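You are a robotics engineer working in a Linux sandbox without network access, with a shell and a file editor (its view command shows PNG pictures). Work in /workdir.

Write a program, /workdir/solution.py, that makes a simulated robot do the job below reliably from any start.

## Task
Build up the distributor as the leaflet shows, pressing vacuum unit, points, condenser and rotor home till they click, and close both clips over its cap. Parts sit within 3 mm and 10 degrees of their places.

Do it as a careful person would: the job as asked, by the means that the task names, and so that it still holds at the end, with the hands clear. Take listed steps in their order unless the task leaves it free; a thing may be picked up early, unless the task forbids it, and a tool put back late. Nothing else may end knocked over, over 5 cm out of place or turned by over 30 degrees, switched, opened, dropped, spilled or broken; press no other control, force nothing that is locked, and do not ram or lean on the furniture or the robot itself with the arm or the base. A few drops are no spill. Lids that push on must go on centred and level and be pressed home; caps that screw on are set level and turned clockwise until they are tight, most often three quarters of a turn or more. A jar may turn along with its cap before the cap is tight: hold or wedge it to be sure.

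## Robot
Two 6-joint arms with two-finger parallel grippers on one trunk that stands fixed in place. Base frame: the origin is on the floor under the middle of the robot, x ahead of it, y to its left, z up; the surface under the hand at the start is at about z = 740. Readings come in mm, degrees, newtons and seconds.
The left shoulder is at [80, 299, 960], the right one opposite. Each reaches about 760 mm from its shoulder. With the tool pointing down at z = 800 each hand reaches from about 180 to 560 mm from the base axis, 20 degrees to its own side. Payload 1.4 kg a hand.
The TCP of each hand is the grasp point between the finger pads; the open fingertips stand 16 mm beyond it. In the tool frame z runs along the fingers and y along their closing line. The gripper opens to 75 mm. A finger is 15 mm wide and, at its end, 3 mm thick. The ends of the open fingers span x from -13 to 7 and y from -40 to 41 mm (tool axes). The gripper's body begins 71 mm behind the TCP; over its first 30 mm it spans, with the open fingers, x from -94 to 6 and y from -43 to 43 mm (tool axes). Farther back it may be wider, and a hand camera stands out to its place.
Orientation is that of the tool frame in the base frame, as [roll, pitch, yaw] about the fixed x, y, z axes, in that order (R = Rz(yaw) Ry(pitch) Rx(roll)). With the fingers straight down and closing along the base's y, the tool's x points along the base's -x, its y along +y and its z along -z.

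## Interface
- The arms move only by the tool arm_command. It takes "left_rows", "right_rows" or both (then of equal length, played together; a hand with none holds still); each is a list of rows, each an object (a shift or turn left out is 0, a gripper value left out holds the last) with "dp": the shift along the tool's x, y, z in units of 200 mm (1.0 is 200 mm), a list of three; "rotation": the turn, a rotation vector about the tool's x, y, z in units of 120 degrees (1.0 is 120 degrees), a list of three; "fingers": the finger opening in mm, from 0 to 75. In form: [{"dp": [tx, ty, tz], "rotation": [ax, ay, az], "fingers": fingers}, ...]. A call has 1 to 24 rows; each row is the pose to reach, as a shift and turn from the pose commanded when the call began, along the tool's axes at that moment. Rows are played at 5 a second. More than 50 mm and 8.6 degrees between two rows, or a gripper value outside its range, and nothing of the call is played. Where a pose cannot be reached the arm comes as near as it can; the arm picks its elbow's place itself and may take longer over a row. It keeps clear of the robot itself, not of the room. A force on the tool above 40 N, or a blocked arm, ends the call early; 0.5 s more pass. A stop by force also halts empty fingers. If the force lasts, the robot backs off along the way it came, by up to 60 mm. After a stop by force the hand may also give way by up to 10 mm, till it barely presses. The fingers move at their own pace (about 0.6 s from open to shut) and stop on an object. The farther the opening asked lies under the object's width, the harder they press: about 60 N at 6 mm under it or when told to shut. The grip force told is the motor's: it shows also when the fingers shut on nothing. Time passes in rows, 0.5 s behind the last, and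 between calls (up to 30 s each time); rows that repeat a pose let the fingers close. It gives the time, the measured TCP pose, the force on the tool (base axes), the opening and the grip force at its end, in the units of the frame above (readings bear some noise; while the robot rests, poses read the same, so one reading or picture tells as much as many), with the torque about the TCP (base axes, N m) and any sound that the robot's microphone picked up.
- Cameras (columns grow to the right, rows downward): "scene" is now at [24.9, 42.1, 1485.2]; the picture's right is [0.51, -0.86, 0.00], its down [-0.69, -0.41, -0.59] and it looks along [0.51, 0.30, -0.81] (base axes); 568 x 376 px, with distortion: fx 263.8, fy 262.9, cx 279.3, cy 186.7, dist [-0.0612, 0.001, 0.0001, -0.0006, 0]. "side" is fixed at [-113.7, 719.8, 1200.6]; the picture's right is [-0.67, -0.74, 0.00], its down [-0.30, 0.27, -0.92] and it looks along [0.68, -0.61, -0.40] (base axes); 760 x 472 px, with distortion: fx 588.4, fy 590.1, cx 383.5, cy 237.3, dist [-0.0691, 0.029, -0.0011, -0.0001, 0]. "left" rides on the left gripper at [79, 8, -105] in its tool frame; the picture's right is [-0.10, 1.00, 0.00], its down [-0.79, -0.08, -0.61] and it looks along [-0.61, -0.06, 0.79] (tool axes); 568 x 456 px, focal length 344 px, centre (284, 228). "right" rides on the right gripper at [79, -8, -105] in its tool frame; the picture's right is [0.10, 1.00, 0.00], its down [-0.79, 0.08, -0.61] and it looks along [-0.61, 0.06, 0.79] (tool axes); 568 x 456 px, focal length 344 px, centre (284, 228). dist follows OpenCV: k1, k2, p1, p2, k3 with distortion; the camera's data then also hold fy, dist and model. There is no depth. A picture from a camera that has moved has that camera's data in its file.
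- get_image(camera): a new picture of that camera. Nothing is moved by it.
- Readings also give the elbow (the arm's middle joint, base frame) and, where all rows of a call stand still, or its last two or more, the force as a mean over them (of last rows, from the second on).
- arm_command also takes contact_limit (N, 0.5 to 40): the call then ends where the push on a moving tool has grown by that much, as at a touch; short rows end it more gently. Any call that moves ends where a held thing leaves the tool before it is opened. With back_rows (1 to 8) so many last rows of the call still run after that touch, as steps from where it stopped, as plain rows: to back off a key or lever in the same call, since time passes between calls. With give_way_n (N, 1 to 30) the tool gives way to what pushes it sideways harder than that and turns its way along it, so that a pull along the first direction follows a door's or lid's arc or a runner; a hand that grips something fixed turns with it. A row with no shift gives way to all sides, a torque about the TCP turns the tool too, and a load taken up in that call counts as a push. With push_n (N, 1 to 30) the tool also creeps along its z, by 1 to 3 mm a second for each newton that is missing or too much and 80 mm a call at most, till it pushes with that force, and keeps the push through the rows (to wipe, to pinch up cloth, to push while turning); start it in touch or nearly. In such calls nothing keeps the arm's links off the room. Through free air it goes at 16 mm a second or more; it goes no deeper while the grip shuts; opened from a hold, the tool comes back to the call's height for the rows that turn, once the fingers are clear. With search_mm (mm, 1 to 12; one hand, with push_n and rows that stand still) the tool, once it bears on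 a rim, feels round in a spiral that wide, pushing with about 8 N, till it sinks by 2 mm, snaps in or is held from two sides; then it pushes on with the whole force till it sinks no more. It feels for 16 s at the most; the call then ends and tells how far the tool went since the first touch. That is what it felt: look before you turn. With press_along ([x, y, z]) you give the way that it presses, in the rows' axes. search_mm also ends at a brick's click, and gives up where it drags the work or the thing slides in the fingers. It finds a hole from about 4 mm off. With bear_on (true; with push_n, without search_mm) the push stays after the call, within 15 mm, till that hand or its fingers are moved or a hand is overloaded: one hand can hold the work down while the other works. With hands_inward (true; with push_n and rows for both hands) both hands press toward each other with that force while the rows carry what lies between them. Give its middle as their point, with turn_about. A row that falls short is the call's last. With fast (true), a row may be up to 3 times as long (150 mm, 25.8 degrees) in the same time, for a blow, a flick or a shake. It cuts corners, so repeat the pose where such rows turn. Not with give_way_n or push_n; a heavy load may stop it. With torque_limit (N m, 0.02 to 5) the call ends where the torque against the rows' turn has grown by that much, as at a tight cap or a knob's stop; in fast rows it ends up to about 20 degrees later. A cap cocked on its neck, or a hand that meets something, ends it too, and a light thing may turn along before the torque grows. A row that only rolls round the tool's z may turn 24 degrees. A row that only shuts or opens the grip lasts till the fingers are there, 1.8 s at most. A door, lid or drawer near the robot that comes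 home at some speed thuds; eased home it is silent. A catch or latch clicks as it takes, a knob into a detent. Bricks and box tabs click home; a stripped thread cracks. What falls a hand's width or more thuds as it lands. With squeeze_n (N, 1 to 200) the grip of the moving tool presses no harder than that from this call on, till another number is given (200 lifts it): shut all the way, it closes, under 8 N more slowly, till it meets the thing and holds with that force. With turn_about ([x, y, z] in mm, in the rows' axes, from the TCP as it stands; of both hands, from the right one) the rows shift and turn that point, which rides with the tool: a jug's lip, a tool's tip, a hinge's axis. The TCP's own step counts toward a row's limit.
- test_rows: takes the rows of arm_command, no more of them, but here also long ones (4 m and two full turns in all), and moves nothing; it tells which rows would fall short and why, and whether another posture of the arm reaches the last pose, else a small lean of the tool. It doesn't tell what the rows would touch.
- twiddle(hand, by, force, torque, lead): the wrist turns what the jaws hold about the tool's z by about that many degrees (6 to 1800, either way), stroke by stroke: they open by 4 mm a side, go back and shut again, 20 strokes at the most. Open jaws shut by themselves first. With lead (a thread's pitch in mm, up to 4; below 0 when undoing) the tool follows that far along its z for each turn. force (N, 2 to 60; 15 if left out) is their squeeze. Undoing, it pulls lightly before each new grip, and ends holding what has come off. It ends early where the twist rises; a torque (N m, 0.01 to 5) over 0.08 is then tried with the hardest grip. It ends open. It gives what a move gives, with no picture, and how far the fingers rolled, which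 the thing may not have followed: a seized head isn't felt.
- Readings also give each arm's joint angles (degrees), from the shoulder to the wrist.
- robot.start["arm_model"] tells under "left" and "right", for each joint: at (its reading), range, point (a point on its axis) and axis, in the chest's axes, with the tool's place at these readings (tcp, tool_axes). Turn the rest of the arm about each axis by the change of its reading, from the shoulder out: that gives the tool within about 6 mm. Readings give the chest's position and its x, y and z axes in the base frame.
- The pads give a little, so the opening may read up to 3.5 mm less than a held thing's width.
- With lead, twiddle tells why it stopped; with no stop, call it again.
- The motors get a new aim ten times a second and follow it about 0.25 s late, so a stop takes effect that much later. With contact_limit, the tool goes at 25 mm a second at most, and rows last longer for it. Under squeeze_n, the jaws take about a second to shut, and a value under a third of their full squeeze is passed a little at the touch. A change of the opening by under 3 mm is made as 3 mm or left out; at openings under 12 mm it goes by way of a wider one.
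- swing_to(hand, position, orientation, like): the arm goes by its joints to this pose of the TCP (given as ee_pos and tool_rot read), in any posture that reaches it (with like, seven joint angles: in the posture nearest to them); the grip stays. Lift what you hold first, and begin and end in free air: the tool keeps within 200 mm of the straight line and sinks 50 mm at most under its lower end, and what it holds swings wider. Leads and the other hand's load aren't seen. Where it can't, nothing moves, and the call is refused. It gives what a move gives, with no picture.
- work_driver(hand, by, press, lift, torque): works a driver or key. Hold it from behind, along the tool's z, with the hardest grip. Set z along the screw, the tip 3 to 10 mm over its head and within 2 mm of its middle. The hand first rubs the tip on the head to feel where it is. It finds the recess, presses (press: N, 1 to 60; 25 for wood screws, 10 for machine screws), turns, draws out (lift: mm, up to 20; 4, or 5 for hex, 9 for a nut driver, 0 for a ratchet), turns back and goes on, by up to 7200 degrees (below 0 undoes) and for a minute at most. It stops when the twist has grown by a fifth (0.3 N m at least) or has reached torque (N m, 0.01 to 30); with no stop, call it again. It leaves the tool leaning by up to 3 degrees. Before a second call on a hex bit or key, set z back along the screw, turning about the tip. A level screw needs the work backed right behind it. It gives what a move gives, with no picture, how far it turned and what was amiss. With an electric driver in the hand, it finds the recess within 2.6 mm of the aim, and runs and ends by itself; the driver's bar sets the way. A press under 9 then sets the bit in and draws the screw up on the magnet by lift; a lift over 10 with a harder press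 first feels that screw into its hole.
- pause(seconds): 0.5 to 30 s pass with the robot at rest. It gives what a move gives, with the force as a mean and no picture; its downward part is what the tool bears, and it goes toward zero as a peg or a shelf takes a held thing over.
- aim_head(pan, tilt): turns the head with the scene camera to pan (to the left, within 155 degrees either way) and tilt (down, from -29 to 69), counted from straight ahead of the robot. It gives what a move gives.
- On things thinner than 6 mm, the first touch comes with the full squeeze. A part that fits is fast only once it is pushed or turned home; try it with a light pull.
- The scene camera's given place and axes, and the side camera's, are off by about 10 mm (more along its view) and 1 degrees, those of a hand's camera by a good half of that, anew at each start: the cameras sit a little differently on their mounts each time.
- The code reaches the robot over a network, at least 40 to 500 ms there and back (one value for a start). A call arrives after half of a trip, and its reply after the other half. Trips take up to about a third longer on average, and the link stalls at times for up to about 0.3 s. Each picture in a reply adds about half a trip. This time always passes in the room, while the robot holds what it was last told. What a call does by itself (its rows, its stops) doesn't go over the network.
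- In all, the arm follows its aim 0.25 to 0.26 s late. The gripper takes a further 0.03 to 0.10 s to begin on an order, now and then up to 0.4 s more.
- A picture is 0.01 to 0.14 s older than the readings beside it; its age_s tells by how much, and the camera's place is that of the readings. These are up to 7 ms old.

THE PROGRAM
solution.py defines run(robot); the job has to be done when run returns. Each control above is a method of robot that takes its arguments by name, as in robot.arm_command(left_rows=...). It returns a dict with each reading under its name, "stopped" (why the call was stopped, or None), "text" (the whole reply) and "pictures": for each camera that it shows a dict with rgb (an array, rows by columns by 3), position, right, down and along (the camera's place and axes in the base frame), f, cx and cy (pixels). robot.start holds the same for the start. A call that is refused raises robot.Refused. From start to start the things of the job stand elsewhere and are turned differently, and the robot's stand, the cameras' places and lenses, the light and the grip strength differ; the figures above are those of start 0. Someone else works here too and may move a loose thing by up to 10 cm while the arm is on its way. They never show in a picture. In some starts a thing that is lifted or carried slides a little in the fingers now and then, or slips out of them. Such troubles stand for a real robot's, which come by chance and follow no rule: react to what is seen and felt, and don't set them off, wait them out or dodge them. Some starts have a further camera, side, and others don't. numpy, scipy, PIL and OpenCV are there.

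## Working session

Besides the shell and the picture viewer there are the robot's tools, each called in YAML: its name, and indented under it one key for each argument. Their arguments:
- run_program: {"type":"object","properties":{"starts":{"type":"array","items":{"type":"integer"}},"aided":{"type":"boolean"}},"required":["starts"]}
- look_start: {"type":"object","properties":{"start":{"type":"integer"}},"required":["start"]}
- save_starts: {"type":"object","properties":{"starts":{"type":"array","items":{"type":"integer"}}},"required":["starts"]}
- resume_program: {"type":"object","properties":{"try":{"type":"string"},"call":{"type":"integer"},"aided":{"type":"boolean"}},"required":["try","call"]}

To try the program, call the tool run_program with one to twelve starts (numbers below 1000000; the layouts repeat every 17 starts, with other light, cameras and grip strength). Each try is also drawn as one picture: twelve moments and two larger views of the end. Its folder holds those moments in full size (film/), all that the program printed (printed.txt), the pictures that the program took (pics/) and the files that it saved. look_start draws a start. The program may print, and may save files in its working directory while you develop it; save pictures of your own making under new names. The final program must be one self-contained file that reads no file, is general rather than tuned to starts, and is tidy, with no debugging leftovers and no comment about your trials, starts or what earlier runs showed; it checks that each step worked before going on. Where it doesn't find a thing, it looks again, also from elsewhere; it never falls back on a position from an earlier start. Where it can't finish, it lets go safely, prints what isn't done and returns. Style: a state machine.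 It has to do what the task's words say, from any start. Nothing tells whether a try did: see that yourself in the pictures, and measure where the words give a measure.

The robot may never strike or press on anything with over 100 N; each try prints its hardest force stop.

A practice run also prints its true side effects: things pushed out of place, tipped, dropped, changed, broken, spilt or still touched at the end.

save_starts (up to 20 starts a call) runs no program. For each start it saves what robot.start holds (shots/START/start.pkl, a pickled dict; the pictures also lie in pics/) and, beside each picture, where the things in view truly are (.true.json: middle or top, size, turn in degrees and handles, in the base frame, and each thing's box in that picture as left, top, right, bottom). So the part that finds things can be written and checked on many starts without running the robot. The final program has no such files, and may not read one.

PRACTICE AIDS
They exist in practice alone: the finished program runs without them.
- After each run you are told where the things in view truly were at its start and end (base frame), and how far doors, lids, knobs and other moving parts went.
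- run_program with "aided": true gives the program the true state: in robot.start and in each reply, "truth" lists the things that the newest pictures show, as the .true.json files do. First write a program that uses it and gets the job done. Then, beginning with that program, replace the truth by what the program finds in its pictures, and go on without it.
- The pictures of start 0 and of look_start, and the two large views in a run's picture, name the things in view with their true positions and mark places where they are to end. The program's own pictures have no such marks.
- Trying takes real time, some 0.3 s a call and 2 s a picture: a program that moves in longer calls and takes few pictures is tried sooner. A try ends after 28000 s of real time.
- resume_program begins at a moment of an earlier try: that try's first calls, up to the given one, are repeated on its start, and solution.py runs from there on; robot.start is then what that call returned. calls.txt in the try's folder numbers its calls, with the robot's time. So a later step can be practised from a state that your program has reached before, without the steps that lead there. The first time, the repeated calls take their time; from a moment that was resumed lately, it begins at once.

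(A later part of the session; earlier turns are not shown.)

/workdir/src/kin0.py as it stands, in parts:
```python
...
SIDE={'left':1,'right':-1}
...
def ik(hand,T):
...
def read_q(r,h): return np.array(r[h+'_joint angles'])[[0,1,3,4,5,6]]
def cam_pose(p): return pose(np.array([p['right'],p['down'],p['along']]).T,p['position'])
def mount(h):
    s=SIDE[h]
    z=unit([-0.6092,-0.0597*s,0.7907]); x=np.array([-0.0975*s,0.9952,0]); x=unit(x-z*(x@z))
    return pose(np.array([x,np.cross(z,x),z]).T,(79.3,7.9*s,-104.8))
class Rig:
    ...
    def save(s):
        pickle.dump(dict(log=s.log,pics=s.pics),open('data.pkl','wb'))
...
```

View /workdir/v/a.png

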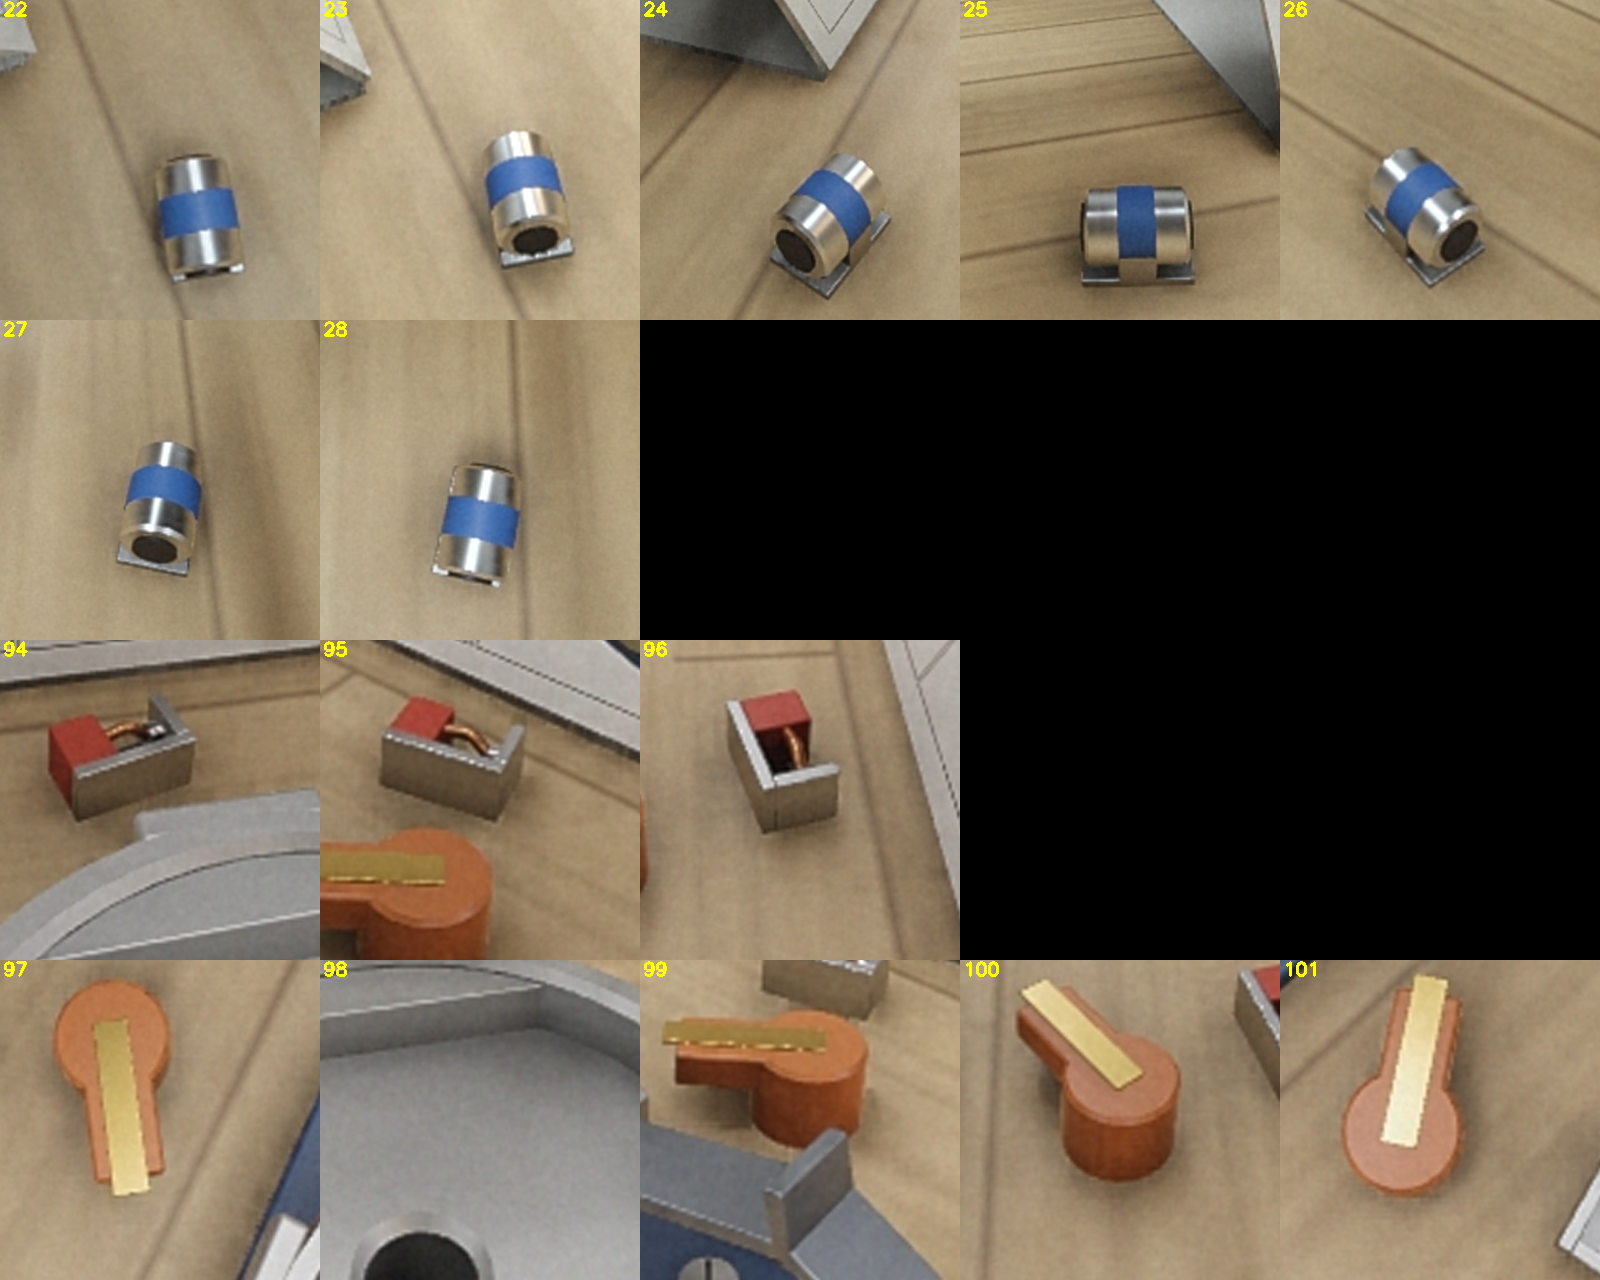

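View /workdir/v/b.png

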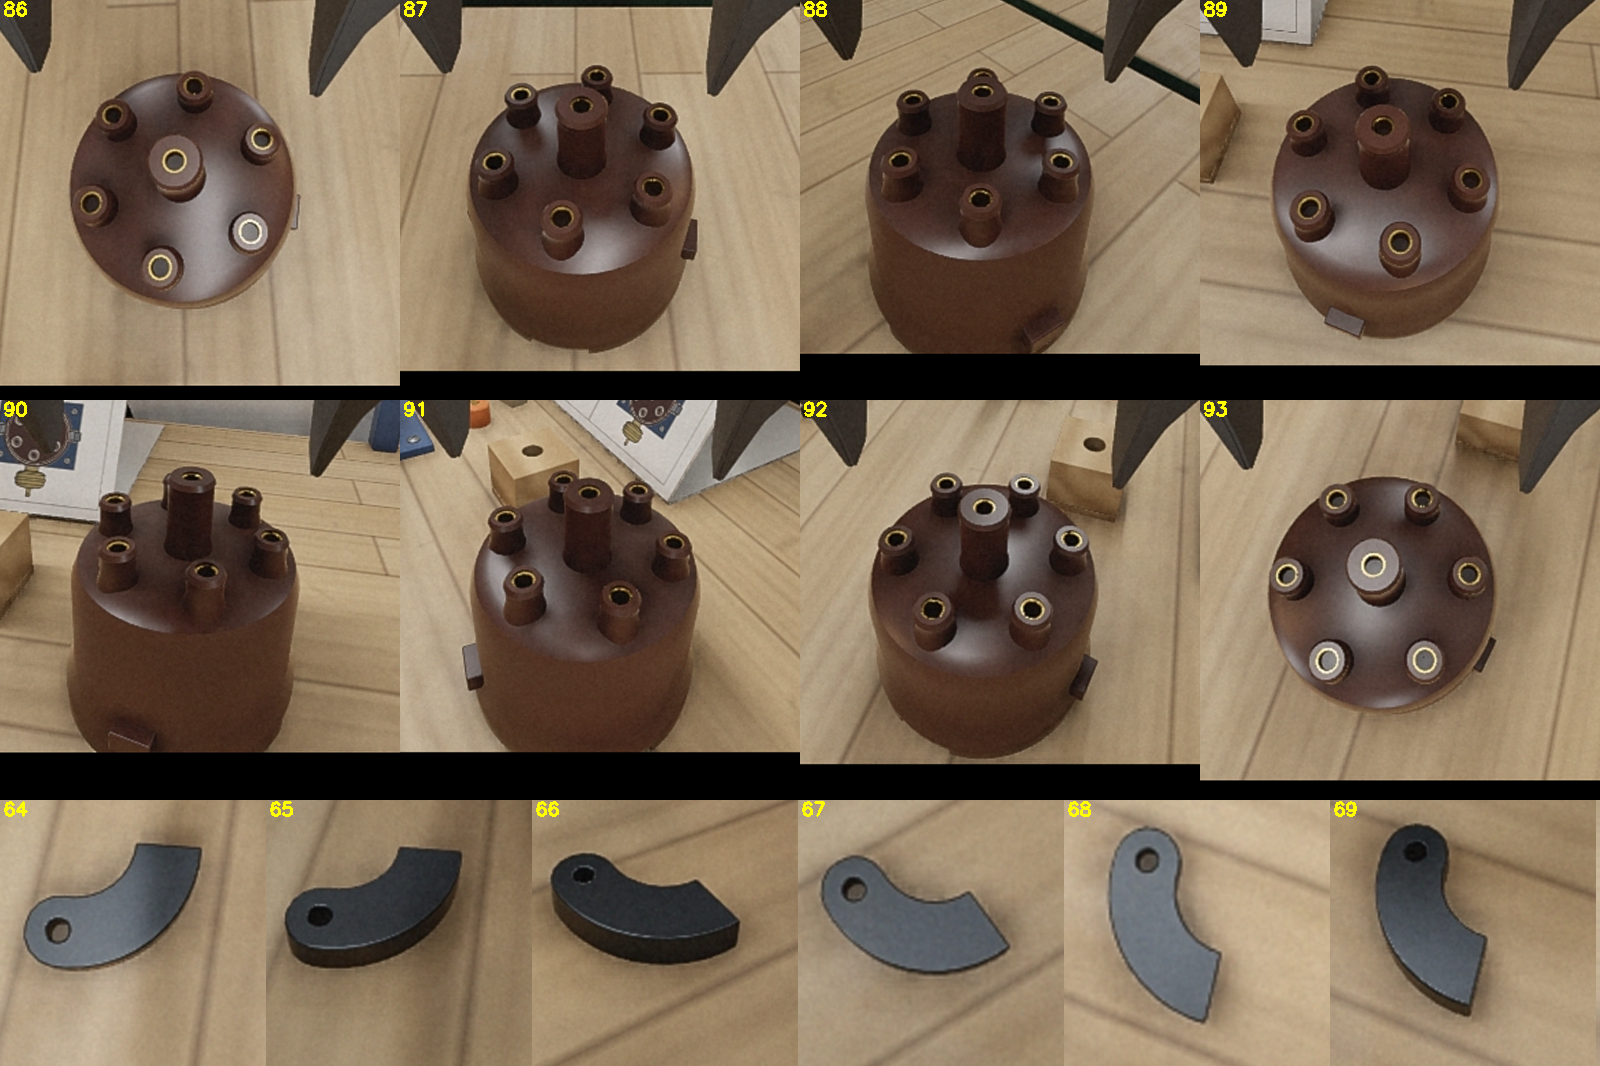

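```bash
cd /workdir; cat > src/a_geom.py <<'E'
import itertools
import math
import time

import cv2
import numpy as np
from scipy.spatial.transform import Rotation

# ----------------------------------------------------------------------------------------------
# Poses: 4 x 4 matrices, millimetres and degrees
# ----------------------------------------------------------------------------------------------

UP = np.array([0.0, 0.0, 1.0])
DOWN = np.diag([-1.0, 1.0, -1.0])
DEG = math.pi / 180


def sin(angle):
    return math.sin(angle * DEG)


def cos(angle):
    return math.cos(angle * DEG)


def rx(a):
    return np.array([[1, 0, 0], [0, cos(a), -sin(a)], [0, sin(a), cos(a)]])


def ry(a):
    return np.array([[cos(a), 0, sin(a)], [0, 1, 0], [-sin(a), 0, cos(a)]])


def rz(a):
    return np.array([[cos(a), -sin(a), 0], [sin(a), cos(a), 0], [0, 0, 1]])


def pose(rot=None, at=(0, 0, 0)):
    result = np.eye(4)
    if rot is not None:
        result[:3, :3] = rot
    result[:3, 3] = at
    return result


def shift(x, y, z):
    return pose(at=(x, y, z))


def inv(frame):
    return pose(frame[:3, :3].T, -frame[:3, :3].T @ frame[:3, 3])


def carry(frame, points):
    return np.asarray(points, float) @ frame[:3, :3].T + frame[:3, 3]


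def norm(vector):
    return float(np.linalg.norm(vector))


def unit(vector):
    return np.asarray(vector, float) / max(norm(vector), 1e-12)


def rotvec(rot):
    return cv2.Rodrigues(np.ascontiguousarray(rot[:3, :3]))[0].ravel() / DEG


def rotmat(vector):
    return cv2.Rodrigues(np.asarray(vector, float) * DEG)[0]


def step_pose(step):
    """The pose of six numbers: a shift and a rotation vector."""
    return pose(rotmat(step[3:]), step[:3])


def step_between(start, end):
    """The six numbers that lead from one pose to another, in the axes of the first."""
    delta = inv(start) @ end
    return np.concatenate([delta[:3, 3], rotvec(delta)])


def blend(start, end, share):
    return start @ step_pose(step_between(start, end) * share)


def heading(vector):
    return math.atan2(vector[1], vector[0]) / DEG


def angle_between(a, b):
    return math.acos(np.clip(unit(a) @ unit(b), -1, 1)) / DEG


def wrap(angle, period=360):
    return (angle + period / 2) % period - period / 2


# ----------------------------------------------------------------------------------------------
# Meshes
# ----------------------------------------------------------------------------------------------


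class Mesh:
    """Triangles with a material each, and the edges that they share."""

    def __init__(self, *solids):
        starts = np.cumsum([0] + [len(s[0]) for s in solids])
        self.points = np.vstack([s[0] for s in solids])
        faces = np.vstack([s[1] + start for s, start in zip(solids, starts)])
        material = np.concatenate([s[2] for s in solids])
        corners = self.points[faces]
        normals = np.cross(corners[:, 1] - corners[:, 0], corners[:, 2] - corners[:, 0])
        area = np.linalg.norm(normals, axis=1) / 2
        real = area > 1e-6
        self.faces, self.material, self.area = faces[real], material[real], area[real]
        self.normals = normals[real] / (2 * self.area[:, None])
        sharing = {}
        for index, face in enumerate(self.faces.tolist()):
            for a, b in zip(face, face[1:] + face[:1]):
                sharing.setdefault((min(a, b), max(a, b)), []).append(index)
        table = np.array([[*edge, *both] for edge, both in sharing.items() if len(both) == 2])
        bend = np.sum(self.normals[table[:, 2]] * self.normals[table[:, 3]], axis=1)
        sharp = (bend < cos(28)) | (self.material[table[:, 2]] != self.material[table[:, 3]])
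        useful = sharp | (bend < 0.99999)
        self.edges, self.edge_faces, self.sharp = table[useful, :2], table[useful, 2:], sharp[useful]
        self.low, self.high = self.points.min(axis=0), self.points.max(axis=0)
        self.middle = (self.low + self.high) / 2
        self.radius = float(np.linalg.norm(self.points - self.middle, axis=1).max())


def loft(rings, material, caps=True):
    """A skin over rings of points, each counter-clockwise as seen from the next."""
    count = len(rings[0])
    materials = material if isinstance(material, list) else [material] * (len(rings) - 1)
    here = np.arange(count)
    beside = (here + 1) % count
    faces, kinds = [], []
    for level, kind in enumerate(materials):
        a, b = here + level * count, beside + level * count
        faces += [np.stack([a, b, b + count], 1), np.stack([a, b + count, a + count], 1)]
        kinds += [kind] * (2 * count)
    if caps:
        fan = np.stack([np.zeros(count - 2, int), here[1:-1], here[2:]], 1)
        faces += [fan[:, ::-1], fan + (len(rings) - 1) * count]
        kinds += [materials[0]] * (count - 2) + [materials[-1]] * (count - 2)
    return np.vstack(rings).astype(float), np.vstack(faces), np.array(kinds)


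def lathe(profile, material, sides=20, caps=True):
    """A solid of revolution about z from (radius, height) pairs."""
    turn = np.arange(sides) * 2 * math.pi / sides
    return loft([np.stack([r * np.cos(turn), r * np.sin(turn), np.full(sides, z)], 1)
                 for r, z in profile], material, caps)


def rectangle(x0, x1, y0, y1, z):
    return np.array([[x0, y0, z], [x1, y0, z], [x1, y1, z], [x0, y1, z]], float)


def box(x0, x1, y0, y1, z0, z1, material):
    return loft([rectangle(x0, x1, y0, y1, z0), rectangle(x0, x1, y0, y1, z1)], material)


def placed(solid, rot=None, at=(0, 0, 0)):
    return carry(pose(rot, at), solid[0]), solid[1], solid[2]


def flatted(solid, low=-np.inf, high=np.inf):
    """The solid with flats cut at two values of x."""
    points = solid[0].copy()
    points[:, 0] = np.clip(points[:, 0], low, high)
    return points, solid[1], solid[2]


def both_ways(*solids):
    """The solids and their copies after half a turn about z."""
    return [placed(solid, rz(turn)) for turn in (0, 180) for solid in solids]
E
cat > src/c_fit.py <<'E'
# ----------------------------------------------------------------------------------------------
# Fitting meshes to pictures
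# ----------------------------------------------------------------------------------------------


class Picture:
    """An undistorted camera picture with its colour gradients."""

    def __init__(self, data):
        rgb = np.asarray(data["rgb"], np.uint8)
        self.focal, self.centre = float(data["f"]), np.array([data["cx"], data["cy"]], float) - 0.5
        self.size = np.array(rgb.shape[1::-1])
        if "dist" in data:
            lens = [[self.focal, 0, self.centre[0]], [0, data["fy"], self.centre[1]], [0, 0, 1]]
            ideal = [lens[0], [0, self.focal, self.centre[1]], lens[2]]
            rgb = cv2.undistort(rgb, np.array(lens), np.asarray(data["dist"], float), None, np.array(ideal))
        axes = np.array([data["right"], data["down"], data["along"]]).T
        self.frame = pose(Rotation.from_matrix(axes).as_matrix(), data["position"])
        self.rgb = cv2.GaussianBlur(rgb.astype(np.float32), (0, 0), 0.6)
        self.dx = cv2.Scharr(self.rgb, cv2.CV_32F, 1, 0, scale=1 / 32)
        self.dy = cv2.Scharr(self.rgb, cv2.CV_32F, 0, 1, scale=1 / 32)

    def project(self, points):
        """Pixels of points in the camera's axes."""
        return points[..., :2] / np.maximum(points[..., 2:], 1.0) * self.focal + self.centre

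    def rays(self, pixels):
        flat = (np.asarray(pixels, float) - self.centre) / self.focal
        return np.concatenate([flat, np.ones_like(flat[..., :1])], axis=-1)

    def holds(self, pixels, border=3):
        return np.all((pixels >= border) & (pixels <= self.size - 1 - border), axis=-1)

    def edge_strength(self, pixels, normals):
        """How clearly an edge runs through the pixels (n x m x 2) across the normals (n x 2)."""
        dx, dy = sample(self.dx, pixels), sample(self.dy, pixels)
        nx, ny = normals[:, 0, None, None], normals[:, 1, None, None]
        across = np.sqrt(np.mean((dx * nx + dy * ny) ** 2, axis=2))
        along = np.sqrt(np.mean((dx * ny - dy * nx) ** 2, axis=2))
        level = sample(self.rgb, pixels).mean(axis=2)
        return np.maximum(across - along, 0) / (0.035 * level + 2.5)


def sample(image, pixels):
    pixels = np.asarray(pixels, np.float32)
    return cv2.remap(image, pixels[..., 0], pixels[..., 1], cv2.INTER_LINEAR, borderMode=cv2.BORDER_REPLICATE)


class Scenery:
    """The triangles that face a camera, ready to be hit by its rays."""

    def __init__(self, picture, bodies):
        corners, normals, owner, material = [], [], [], []
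        for index, (mesh, frame) in enumerate(bodies):
            triangles = carry(frame, mesh.points)[mesh.faces]
            turned = mesh.normals @ frame[:3, :3].T
            keep = (np.sum(turned * triangles[:, 0], axis=1) < -1e-3) & (triangles[:, :, 2].min(axis=1) > 5)
            corners.append(triangles[keep])
            normals.append(turned[keep])
            material.append(mesh.material[keep])
            owner.append(np.full(keep.sum(), index))
        corners, normals = np.vstack(corners), np.vstack(normals)
        self.picture = picture
        self.normals = np.vstack([normals, np.zeros(3)])
        self.owner, self.material = np.concatenate(owner + [[-1]]), np.concatenate(material + [[-1]])
        pixels = picture.project(corners)
        self.low, self.high = pixels.min(axis=1), pixels.max(axis=1)
        self.walls = np.cross(np.roll(corners, -1, axis=1), corners)
        self.nearness = normals / np.sum(normals * corners[:, 0], axis=1, keepdims=True)

    def hit(self, pixels):
        """The nearest triangle at each pixel (-1 for none) and its depth."""
        face, depth = np.full(len(pixels), -1), np.full(len(pixels), 1e5)
        rays = self.picture.rays(pixels)
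        tiles = np.floor(pixels / 48).astype(int) @ [1, 1000]
        for tile in np.unique(tiles):
            these = np.nonzero(tiles == tile)[0]
            near = np.nonzero(np.all((self.high >= pixels[these].min(axis=0))
                                     & (self.low <= pixels[these].max(axis=0)), axis=1))[0]
            if len(near):
                ray = rays[these]
                inside = (ray @ self.walls[near, 0].T >= 0) & (ray @ self.walls[near, 1].T >= 0)
                nearness = (ray @ self.nearness[near].T) * (inside & (ray @ self.walls[near, 2].T >= 0))
                best = nearness.max(axis=1)
                face[these] = np.where(best > 0, near[nearness.argmax(axis=1)], -1)
                depth[these] = 1 / np.maximum(best, 1e-5)
        return face, depth


class Outline:
    """Points on the edges of a mesh that a picture ought to show."""

    def __init__(self, picture, mesh, frame, others=(), spacing=3.0):
        points = carry(frame, mesh.points)
        facing = np.sum(mesh.normals @ frame[:3, :3].T * points[mesh.faces[:, 0]], axis=1) < 0
        fronts = facing[mesh.edge_faces].sum(axis=1)
        edges = mesh.edges[(fronts == 1) | (mesh.sharp & (fronts == 2))]
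        edges = edges[points[edges, 2].min(axis=1) > 20]
        span = picture.project(points[edges[:, 1]]) - picture.project(points[edges[:, 0]])
        length = np.linalg.norm(span, axis=1) + 1e-9
        count = np.clip(np.ceil(length / spacing), 1, 200).astype(int)
        which = np.repeat(np.arange(len(edges)), count)
        share = ((np.arange(len(which)) - (np.cumsum(count) - count)[which] + 0.5) / count[which])[:, None]
        local = mesh.points[edges[which, 0]] * (1 - share) + mesh.points[edges[which, 1]] * share
        seen = carry(frame, local)
        pixels = picture.project(seen)
        normals = (span[:, ::-1] * [1, -1] / length[:, None])[which]
        scenery = Scenery(picture, [(mesh, frame), *others])
        face, depth = scenery.hit(np.vstack([pixels, pixels + 0.4 * normals, pixels - 0.4 * normals]))
        (_, one, two), (middle, first, second) = face.reshape(3, -1), depth.reshape(3, -1)
        differ = ((scenery.material[one] != scenery.material[two]) | (np.abs(first - second) > 4)
                  | (np.sum(scenery.normals[one] * scenery.normals[two], axis=1) < cos(25)))
        own = (scenery.owner[one] == 0) | (scenery.owner[two] == 0)
        keep = differ & own & (middle > seen[:, 2] - 0.3) & picture.holds(pixels)
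        self.local, self.pixels, self.normals = local[keep], pixels[keep], normals[keep]
        self.length = (length / count)[which][keep]
        self.sides = np.stack([scenery.material[one], scenery.material[two]], 1)[keep]
        self.source = (edges[which][keep], share[keep])


def pixel_slopes(picture, frame, local, normals):
    """How far edge points move across their edges for each of the six numbers of a step."""
    seen = carry(frame, local)
    across = np.column_stack([normals, -np.sum(normals * seen[:, :2], axis=1) / seen[:, 2]])
    across = (across * picture.focal / seen[:, 2:]) @ frame[:3, :3]
    return np.hstack([across, np.cross(local, across) * DEG])


def edge_peaks(picture, outline, reach):
    """The places and clearness of the edges that lie across each outline point."""
    offsets = np.arange(-reach - 0.5, reach + 0.75, 0.5)
    strength = picture.edge_strength(outline.pixels[:, None] + offsets[None, :, None] * outline.normals[:, None],
                                     outline.normals)
    strength = cv2.GaussianBlur(strength, (3, 1), 0)
    before, here, after = strength[:, :-2], strength[:, 1:-1], strength[:, 2:]
    peak = (here > before) & (here >= after)
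    places = offsets[1:-1] + 0.25 * (after - before) / np.maximum(2 * here - before - after, 1e-6) * peak
    return places, peak * here ** 2 / (here ** 2 + 0.6)


def match_edges(places, clearness, moved, width):
    """Each point's distance to its likeliest edge and the trust in that edge."""
    odds = clearness * np.exp(-0.5 * ((places - moved[:, None]) / width) ** 2)
    total = odds.sum(axis=1) + 1e-9
    return (odds * places).sum(axis=1) / total - moved, total / (total + 0.35)
E
cat > dev.py <<'E'
"""development helpers"""
import sys,pickle,glob,os
def load_src(*names):
    g={}
    for n in names: exec(compile(open(f'/workdir/src/{n}.py').read(),f'/workdir/src/{n}.py','exec'),g)
    return g
E
cat > mdl.py <<'E'
from dev import *
globals().update(load_src('a_geom','c_fit'))
np.set_printoptions(precision=2,suppress=True,linewidth=170)
ALU,BLUE,STEEL,DARK,BRASS,RED,ORANGE,MAROON,BAND,BLACK,WOOD,FINGER=range(12)
class P(dict):
    __getattr__=dict.__getitem__
def clip(p):
    # shut: z up from pivot, +y outward
    return [box(-p.cw,p.cw,-p.ct,p.ct,0,p.cl,STEEL),box(-p.cw,p.cw,-p.ch,0,p.cl-p.cht,p.cl,STEEL),
            placed(box(-p.cw,p.cw,-p.ct,p.ct,0,p.tl,STEEL),rx(-p.ta),(0,0,p.tz))]
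def house(p):
    s=[box(-p.bx,p.bx,-p.by,p.by,0,p.bz,BLUE),box(-p.px,p.px,-p.py,p.py,p.bz,p.pz,BLUE)]
    s+=[placed(lathe([(p.sr,p.bz),(p.sr,p.bz+p.sh)],STEEL,14),None,(a*p.sx,b*p.sy,0)) for a in(-1,1) for b in(-1,1)]
    s+=[lathe([(p.r0,p.z0-10),(p.r0,p.z0),(p.ro,p.z0),(p.ro,p.zr),(p.ri+p.ch1,p.zr),(p.ri,p.zr-p.ch1),(p.ri,p.zf),(p.rb+p.ch2,p.zf),(p.rb,p.zf-p.ch2),(p.rb,p.zf-30)],[ALU]*8+[BLACK],48)]
    w=math.sqrt(p.ri**2-p.fx**2); a=math.asin(w/p.ri); t=np.linspace(-a,a,9)
    s+=[loft([np.stack([p.ri*np.cos(t),p.ri*np.sin(t),0*t+z],1) for z in(p.zf,p.fz)],ALU)]
    s+=both_ways(box(p.l0,p.l1,-p.lw,p.lw,p.lz0,p.lz1,ALU))
    s+=[placed(lathe([(p.vo,20),(p.vo,p.vx),(p.vi+p.ch3,p.vx),(p.vi,p.vx-p.ch3),(p.vi,p.vx-14)],[ALU]*3+[BLACK],24),ry(-90),(0,0,p.vz))]
    s+=both_ways(box(p.e0,p.e1,44,p.ey,p.ez0,p.ez1,ALU),box(-p.e1,-p.e0,44,p.ey,p.ez0,p.ez1,ALU))
    s+=both_ways(*[placed(c,rx(-75),(0,56.2,66)) for c in clip(p)])
    return s
HP=P(bx=55,by=60,bz=8,px=20,py=20,pz=38,sr=4.5,sh=1,sx=43,sy=48,r0=14,z0=60,ro=46,zr=78,ri=41.7,ch1=1,zf=66,rb=6.3,ch2=1.2,fx=33.5,fz=75,l0=45,l1=50,lw=11,lz0=66,lz1=77,
     vo=10,vx=46,vi=6.2,ch3=1,vz=50,e0=7,e1=9.5,ey=60,ez0=60,ez1=70,cw=6,ct=1,cl=40,ch=8,cht=2,tl=14,ta=35,tz=39)
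def draw(pic,items,z=3,box=None,img=None,faint=False):
    im=cv2.resize(pic.raw[:,:,::-1] if img is None else img,None,fx=z,fy=z,interpolation=cv2.INTER_CUBIC)
    allp=[]
    for o,col in items:
        for u in o.pixels: cv2.circle(im,tuple(np.round(((u+.5)*z-.5)*8).astype(int)),6,col,-1,cv2.LINE_AA,3)
        allp.append(o.pixels)
    if box is None:
        allp=np.vstack(allp); lo=np.maximum(allp.min(0)-10,0); hi=allp.max(0)+10; box=(*lo,*hi)
    b=(np.array(box)*z).astype(int)
    return im[b[1]:b[3],b[0]:b[2]][::-1,::-1]
def tile(ims,cols,labels=None):
    h=max(i.shape[0] for i in ims); w=max(i.shape[1] for i in ims); rows=(len(ims)+cols-1)//cols
    M=np.zeros((rows*h,cols*w,3),np.uint8)
    for k,i in enumerate(ims):
        M[k//cols*h:k//cols*h+i.shape[0],k%cols*w:k%cols*w+i.shape[1]]=i
        if labels: cv2.putText(M,str(labels[k]),(k%cols*w+3,k//cols*h+16),0,.55,(0,255,255),2)
    return M
def getpic(p):
    q=Picture(p); q.raw=p['rgb']; return q
def slide(pic,o,R=40):
    st=np.arange(-R,R+1,1.5); d=np.stack(np.meshgrid(st,st),-1).reshape(-1,2)
    k=np.random.default_rng(0).permutation(len(o.pixels))[:350]
    s=pic.edge_strength(o.pixels[k][:,None]+d[None],o.normals[k]); s=s**2/(s**2+.6)
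    sc=(s*o.length[k,None]).sum(0)/o.length[k].sum()
    return d[sc.argmax()],sc.max()
def fit6(pic,mesh,T,others=(),widths=(4,2.5,1.5,1,0.8),sig=(10,10,10,5,5,5)):
    T0=T; L0=np.diag(1/np.array(sig,float)**2)
    for w in widths:
        o=Outline(pic,mesh,T,others)
        if len(o.pixels)<10: return T,0,o
        pl,cl=edge_peaks(pic,o,max(3,2.5*w)); J=pixel_slopes(pic,T,o.local,o.normals); x=np.zeros(6); x0=step_between(T0,T)
        for it in range(8):
            r,tr=match_edges(pl,cl,J@x,w); W=tr*o.length/(10*w*w)
            x=x+np.linalg.solve(J.T@(J*W[:,None])+L0,J.T@(W*r)-L0@(x+x0))
        T=T@step_pose(x)
    return T,float((tr*o.length).sum()/o.length.sum()),Outline(pic,mesh,T,others)
def coarse(pic,mesh,T,others=(),R=45):
    o=Outline(pic,mesh,T,others); d,s=slide(pic,o,R); c=o.pixels.mean(0)
    a,b=unit(pic.rays(c)),unit(pic.rays(c+d))
    return pose(rotmat(np.cross(a,b)/DEG))@T,s
E
cat > t1.py <<'E'
from mdl import *
D=pickle.load(open('runs/006_start12/data.pkl','rb'))
m=Mesh(*house(HP)); H=shift(413,-25,740); ims=[]
t=time.time()
for i in (30,33,34,48,49,50):
    pic=getpic(D['pics'][i]); T=inv(pic.frame)@H
    T,s=coarse(pic,m,T); T,s2,o=fit6(pic,m,T); print(i,s,s2,step_between(pic.frame,H@inv(T)),time.time()-t)
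    ims.append(draw(pic,[(o,(0,0,255))],2.2,box=(130,0,430,230)))
cv2.imwrite('v/a.png',tile(ims,3))
E
python3 t1.py
```

```text
30 0.3279216853040719 0.38295038602309645 [ 3.06 -1.21  3.16 -4.52  3.22  2.82] 0.4683709144592285
33 0.34943522070141614 0.3660333012656496 [ 8.98 -4.78 -0.12 -1.67 -6.67 -0.51] 0.8706388473510742
34 0.3583282490323402 0.4150848499900003 [-3.18  0.11 -6.18  2.22  0.26 -2.35] 1.2295069694519043
48 0.35830464776539944 0.36260264598468506 [-0.3  -8.44  6.48  1.73 -3.17  0.86] 1.5920023918151855
49 0.40512719215823806 0.4131111498530968 [-19.02   3.33   8.31   4.83   3.82  -0.32] 1.9478211402893066
50 0.29501903756601133 0.2677747665167782 [-13.87  -0.83  -2.27   1.69   2.44   0.72] 2.2729439735412598
```

View /workdir/v/a.png

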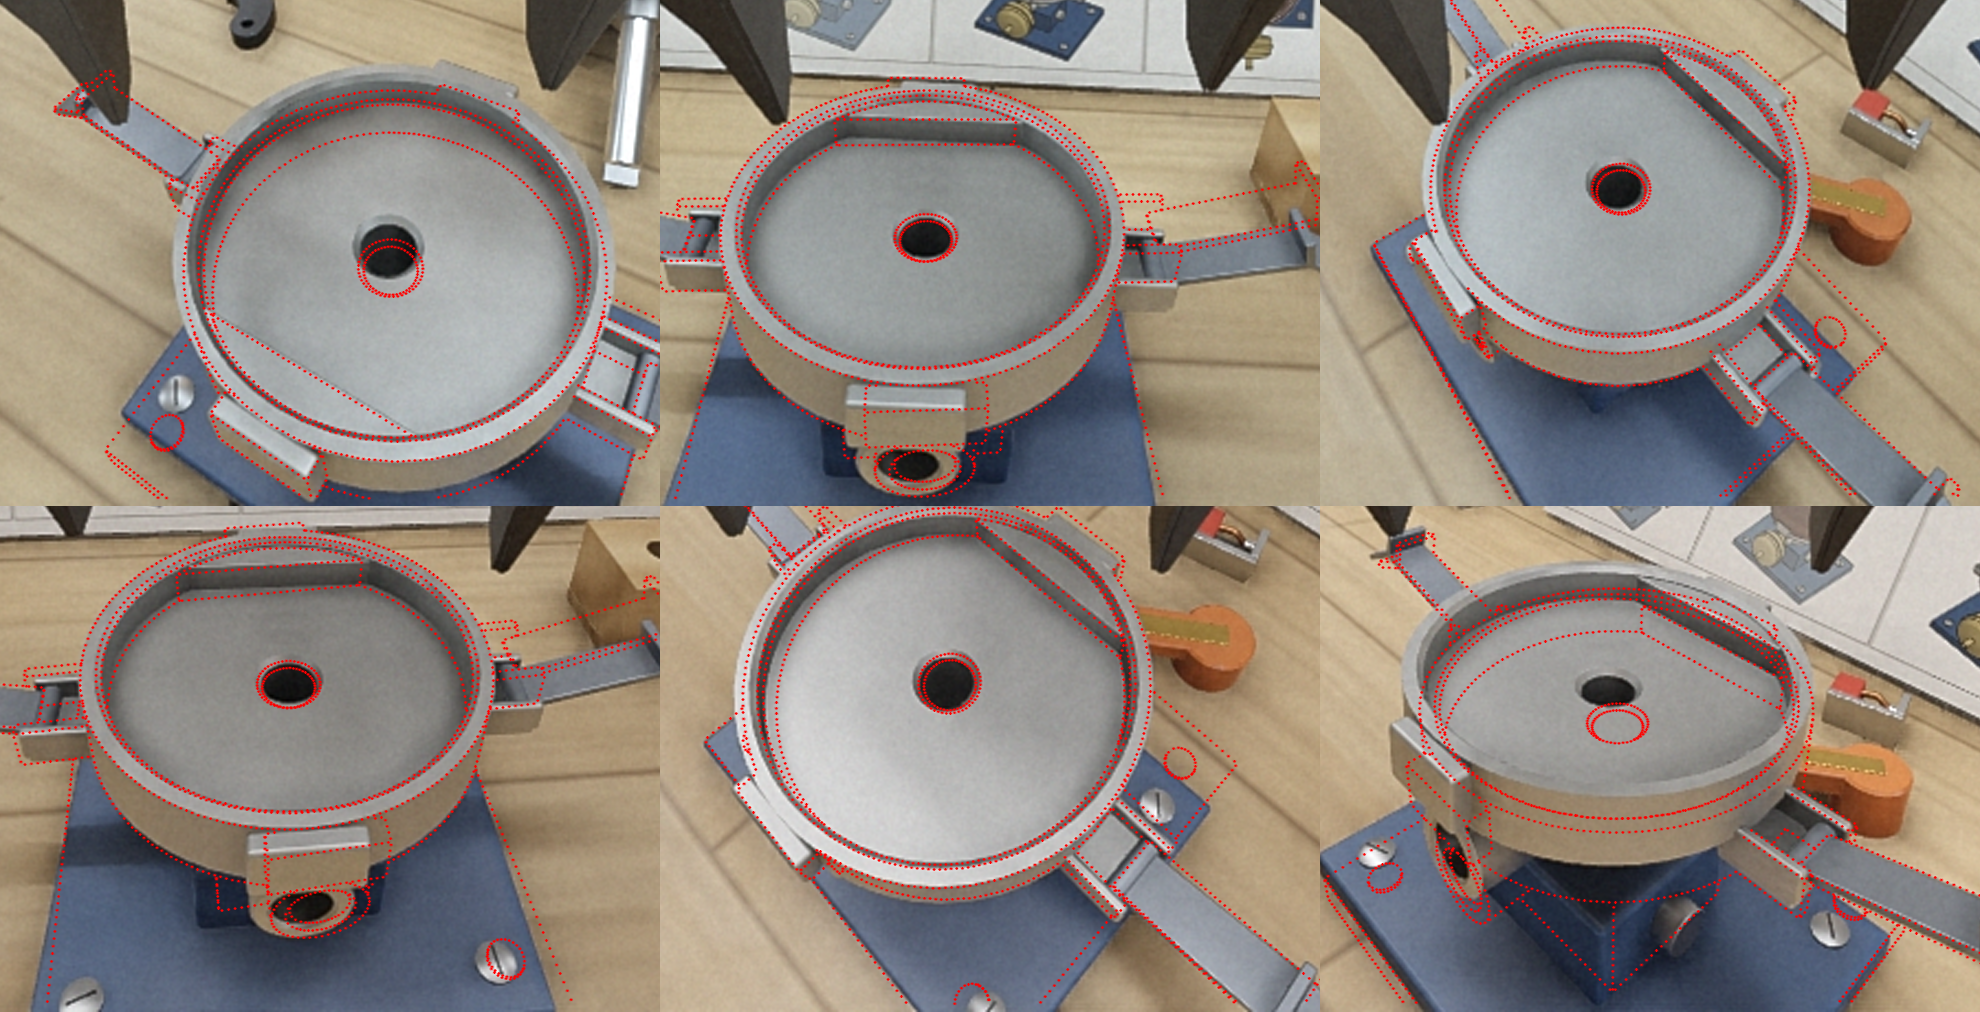

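```bash
cd /workdir; cat > sfm.py <<'E'
from mdl import *
import kin0
from scipy.optimize import least_squares
from scipy.sparse import lil_matrix
def matches(pics):
    sift=cv2.SIFT_create(3000,contrastThreshold=0.008,edgeThreshold=25); feats=[]
    fm=np.full((456,568),255,np.uint8); cv2.fillPoly(fm,[np.array([[0,456],[0,370],[30,340],[165,180],[215,180],[215,370],[350,340],[355,170],[400,170],[568,340],[568,456]])],0)
    S=1.6
    for p in pics:
        pic=getpic(p); T=pic.frame; d=T[:3,:3]@pic.rays([284,120]); c=T[:3,3]+d*(740-T[2,3])/d[2]
        g=(np.stack(np.meshgrid(np.arange(900),np.arange(900)),-1)-450)/S+c[:2]
        X=carry(inv(T),np.dstack([g,np.full((900,900),740.)])); u=pic.project(X).astype(np.float32)
        im=cv2.remap(cv2.cvtColor(p['rgb'],cv2.COLOR_RGB2GRAY),u[...,0],u[...,1],cv2.INTER_CUBIC).astype(np.float32)
        mk=cv2.remap(fm,u[...,0],u[...,1],cv2.INTER_NEAREST)*((X[...,2]>50)&(X[...,2]<420))
        rgb=cv2.remap(pic.rgb,u[...,0],u[...,1],cv2.INTER_LINEAR)+1
        wood=(rgb[...,0]/rgb[...,2]>1.25)&(rgb[...,0]/rgb[...,2]<2.0)&(rgb[...,0]/rgb[...,1]<1.35)&(rgb[...,0]>90)
        mk=cv2.erode(cv2.morphologyEx((mk*wood).astype(np.uint8),cv2.MORPH_CLOSE,np.ones((3,3))),np.ones((15,15)))
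        b=lambda x,s:cv2.GaussianBlur(x,(0,0),s); m=(mk>0).astype(np.float32)
        hp=b(im,1.5)/(b(im,7)+1)-1
        feats.append((pic,c,hp.astype(np.float32),mk>0))
    out=[]
    for i,(pa,ca,ha,ma) in enumerate(feats):
        corners=cv2.goodFeaturesToTrack(ha,40,0.02,40,mask=cv2.erode(ma.astype(np.uint8),np.ones((41,41))),blockSize=21)
        if corners is None: continue
        for j,(pb,cb,hb,mb) in enumerate(feats):
            if j==i or norm(ca-cb)>260: continue
            A=[];B=[]
            for x,y in corners[:,0].astype(int):
                w=(np.array([x,y])-450)/S+ca[:2]; xb,yb=np.round((w-cb[:2])*S+450).astype(int); r=24;R=75
                if min(x,y)<r or max(x,y)>899-r or min(xb,yb)<R+r or max(xb,yb)>899-R-r or not mb[yb,xb]: continue
                cc=cv2.matchTemplate(hb[yb-R-r:yb+R+r+1,xb-R-r:xb+R+r+1],ha[y-r:y+r+1,x-r:x+r+1],cv2.TM_CCOEFF_NORMED)
                _,mx,_,(u,v)=cv2.minMaxLoc(cc)
                if mx<0.75 or min(u,v)<1 or max(u,v)>2*R-1 or not mb[yb-R+v,xb-R+u]: continue
                c2=cc.copy(); c2[max(v-6,0):v+7,max(u-6,0):u+7]=0
                if c2.max()>mx-0.06: continue
                du=.5*(cc[v,u+1]-cc[v,u-1])/(2*cc[v,u]-cc[v,u+1]-cc[v,u-1]); dv=.5*(cc[v+1,u]-cc[v-1,u])/(2*cc[v,u]-cc[v+1,u]-cc[v-1,u])
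                wb=(np.array([xb-R+u+du,yb-R+v+dv])-450)/S+cb[:2]
                out.append((i,j,*pa.project(carry(inv(pa.frame),[*w,740])),*pb.project(carry(inv(pb.frame),[*wb,740]))))
    return np.array(out)
if __name__=='__main__':
    D=pickle.load(open(sys.argv[1]+'/data.pkl','rb')); pics=[p for p in D['pics'] if p['cam']!='scene']
    M=matches(pics); print(M.shape,np.bincount(M[:,:2].astype(int).ravel())); np.save(sys.argv[1]+'/matches.npy',M)
E
cp src/kin0.py .; time python3 sfm.py runs/006_start12
```

```text
(1468, 6) [17 18  7  9 21 13  7  4 12 13 39 34 11 18 40 21  8 18 19 25 43  4  9  2  0  4  7 11 23 12 13  8 14 19 17 20 19 27 32 48  3 21 42 37 48 61 48 32 56 24 30 42 68 38 37 54
 69 39 34 49 42 46 63 19 10 38 36 38 50 47 24 26 21 21 34 45 38 68 49 48 38 21 50 55 50 36 24 14 35 20 22 40 42 32 24 26 24 15 21 42 24]
real	0m27.503s
user	0m26.615s
sys	0m2.055s
```

```bash
cd /workdir; cat > kfit.py <<'E'
from mdl import *
from kin0 import SIDE,read_q,read_pose,mount,ik
from scipy.optimize import least_squares
def chain(h,q):
    s=SIDE[h]
    T0=pose(rz(-s*q[0]),(60,300*s,960)); T1=T0@pose(ry(q[1]),(20,0,0)); T2=T1@pose(ry(q[2]-90),(0,0,264)); T3=T2@pose(ry(q[3]-90),(245,0,60))
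    T4=T3@pose(rx(s*(q[4]-90)),(0,0,-74)); T5=T4@pose(rz(s*q[5])); return [T0,T1,T2,T3,T4,T5,T5@pose(DOWN,(-44,0,-166.3))]
def torques(h,q):
    F=chain(h,q); s=SIDE[h]
    ms=[(1,1.3,(0,0,132)),(2,0.95,(120,0,54)),(3,0.47,(0,0,-54)),(4,0.4,(0,0,-35)),(5,0.75,(-10,0,-85))]
    ax=[(0,0,-s),(0,1,0),(0,1,0),(0,1,0),(s,0,0),(0,0,s)]
    return np.array([sum(np.cross(carry(F[k],c)-F[j][:3,3],[0,0,-9.81e-3*m])@(F[j][:3,:3]@ax[j]) for k,m,c in ms if k>=j) for j in range(6)])
def prep(D):
    pics=[p for p in D['pics'] if p['cam']!='scene']
    for p in pics:
        h=p['cam']; p['q']=ik(h,getpic(p).frame@inv(mount(h))); p['tau']=torques(h,p['q'])
        k=[i for i,l in enumerate(D['log']) if l[3]['t']==p['r']['t']][0]
        hist=[read_q(l[3],h) for l in D['log'][:k+1]]; d=np.zeros(6)
        for a,b in zip(hist[:-1],hist[1:]): d=np.clip(d+(b-a)/1.0,-1,1)
        p['dir']=d; p['slack']=ik(h,D['log'][k][2])-p['q']
    return pics
def campose(p,x):
    q=p['q']+x[:6]+x[12:18]*p['tau']+x[18:24]*p['dir']
    return chain(p['cam'],q)[-1]@mount(p['cam'])@step_pose(x[6:12])
def residuals(Ts,M,f=344):
    Ts=np.array(Ts); out=[]
    for k,c in((0,2),(1,4)):
        T=Ts[M[:,k].astype(int)]; r=np.column_stack([(M[:,c:c+2]-[283.5,227.5])/np.reshape(f,(-1,1)) if np.ndim(f)==0 else (M[:,c:c+2]-[283.5,227.5])/f[M[:,k].astype(int),None],np.ones(len(M))]); d=np.einsum('nij,nj->ni',T[:,:3,:3],r)
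        out.append(T[:,:2,3]+d[:,:2]*((740-T[:,2,3])/d[:,2])[:,None])
    return (out[0]-out[1]).ravel()
if __name__=='__main__':
    D=pickle.load(open(sys.argv[1]+'/data.pkl','rb')); pics=prep(D); M=np.load(sys.argv[1]+'/matches.npy')
    sig=np.tile([3]*6+[5,5,5,.6,.6,.6]+[.3,.3,.3,.6,1,1]+[.5]*6+[5],2)
    def poses(x): return [campose(p,x[:25] if p['cam']=='left' else x[25:]) for p in pics]
    foc=lambda x:np.array([344+(x[24] if p['cam']=='left' else x[49]) for p in pics])
    x=np.zeros(50)
    for fs in(8,3,1,.7):
        def f(x):
            r=residuals(poses(x),M,foc(x)).reshape(-1,2); n=np.linalg.norm(r,axis=1,keepdims=True)+1e-9
            return np.concatenate([(r/n*np.sqrt(np.log1p((n/fs)**2))).ravel(),x/sig])
        x=least_squares(f,x,max_nfev=12).x
        r=np.linalg.norm(residuals(poses(x),M,foc(x)).reshape(-1,2),axis=1); print(fs,np.percentile(r,[25,50,75,90]))
    for a in(x[:25],x[25:]): print('off',a[:6],'mount',a[6:12],'\n compl',a[12:18],'back',a[18:24],a[24])
    pickle.dump((x,poses(x)),open(sys.argv[1]+'/kin.pkl','wb'))
    for p in pics[::6]: print(p['cam'],p['tau'],p['dir'],p['slack'])
E
time python3 kfit.py runs/006_start12
```

```text
8 [ 1.    1.72  3.79 16.64]
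3 [ 0.91  1.58  3.73 16.73]
1 [ 0.87  1.58  3.74 16.87]
0.7 [ 0.87  1.6   3.78 16.94]
off [ 1.26 -1.41  1.23 -4.59 -1.67 -1.2 ] mount [ 3.78  3.61  5.42 -0.68 -0.34 -0.34] 
 compl [ 0.    0.1  -0.07  0.36  0.18 -0.02] back [-0.05 -0.1   0.02  0.11 -0.11 -0.07] -5.3461493706322765
off [-1.72 -0.6  -0.05  0.6  -0.07 -1.39] mount [-5.2  -7.61  2.31  0.13 -0.27 -0.07] 
 compl [-0.    0.06  0.01  0.47  1.04 -0.01] back [-0.01 -0.01  0.03  0.04  0.02 -0.  ] 1.3195873751883027
left [ 0.    4.79  3.32 -0.18 -0.25  0.  ] [ 1.  1.  1. -1.  1.  0.] [-0.27  0.8   0.07 -0.43  0.24 -0.29]
left [ 0.    4.15  3.99  0.37 -0.14 -0.  ] [ 0.1  1.   1.  -1.   1.   1. ] [-0.    0.41  0.51 -0.73  0.32  0.17]
left [0.   5.81 4.63 0.36 0.14 0.  ] [-0.9  1.   1.  -1.  -0.9  1. ] [-0.49  0.6   0.28 -0.41 -0.57  0.01]
left [ 0.    8.83  4.16 -0.43  0.15  0.  ] [-1.  1.  1. -1. -1. -1.] [-0.3   0.76  0.12 -0.27 -0.51 -0.45]
left [ 0.   11.17  5.48  0.87  0.   -0.  ] [-0.8  1.   1.  -1.   1.   1. ] [ 0.05  0.76  0.15 -0.37  0.38  0.3 ]
left [ 0.   11.05  5.55  0.36  0.15  0.  ] [-0.9 -1.   1.  -1.  -1.   1. ] [-0.22  0.15  0.25 -0.05 -0.22  0.16]
left [ 0.    8.62  4.75 -0.02  0.06  0.  ] [-1.  1.  1. -1. -1. -1.] [-0.15  0.62 -0.09  0.01 -0.32 -0.24]
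left [ 0.   11.04  4.66 -0.4   0.16 -0.  ] [-1.  1.  1. -1. -1. -1.] [-0.15  0.87  0.19 -0.14 -0.61 -0.32]
right [ 0.   12.25  5.11 -0.06 -0.    0.  ] [-1.  1. -1.  1. -1. -1.] [-0.21  0.91 -0.66  0.28 -0.33 -0.48]
right [ 0.    8.72  4.77 -0.02 -0.06 -0.  ] [ 1.  1.  1. -1.  1.  1.] [-0.13  0.64 -0.   -0.03  0.15 -0.08]
right [ 0.   11.14  4.67 -0.4  -0.16  0.  ] [ 1.  1.  1. -1.  1.  1.] [ 0.06  0.68  0.24 -0.13  0.52  0.11]
right [ 0.    7.34  3.91 -0.44  0.15 -0.  ] [-1.  1.  1. -1. -1. -1.] [ 0.05  0.45  0.37 -0.31 -0.21 -0.41]
right [0.   5.08 3.6  0.01 0.06 0.  ] [-1.  1.  1. -1. -1. -1.] [-0.11  0.4   0.39 -0.29 -0.28 -0.23]
right [ 0.   10.1   4.22 -0.68  0.01 -0.  ] [ 1.   1.   1.  -1.   0.9 -1. ] [ 0.    0.69  0.42 -0.33  0.51 -0.22]
right [ 0.    6.53  3.98 -0.09 -0.26  0.  ] [ 1.  1.  1. -1.  1.  1.] [ 0.07  0.66  0.13  0.01  0.4  -0.13]
right [0.   8.96 5.41 0.36 0.15 0.  ] [-1.  1.  1. -1. -1. -1.] [-0.13  0.8   0.39 -0.52 -0.25 -0.3 ]
right [ 0.   12.37  5.18 -0.03  0.27  0.  ] [-1.  -1.   1.  -1.  -0.2  1. ] [-0.21 -0.34 -0.53  0.43  0.28  0.11]
real	0m26.676s
user	0m31.124s
sys	0m0.416s
```

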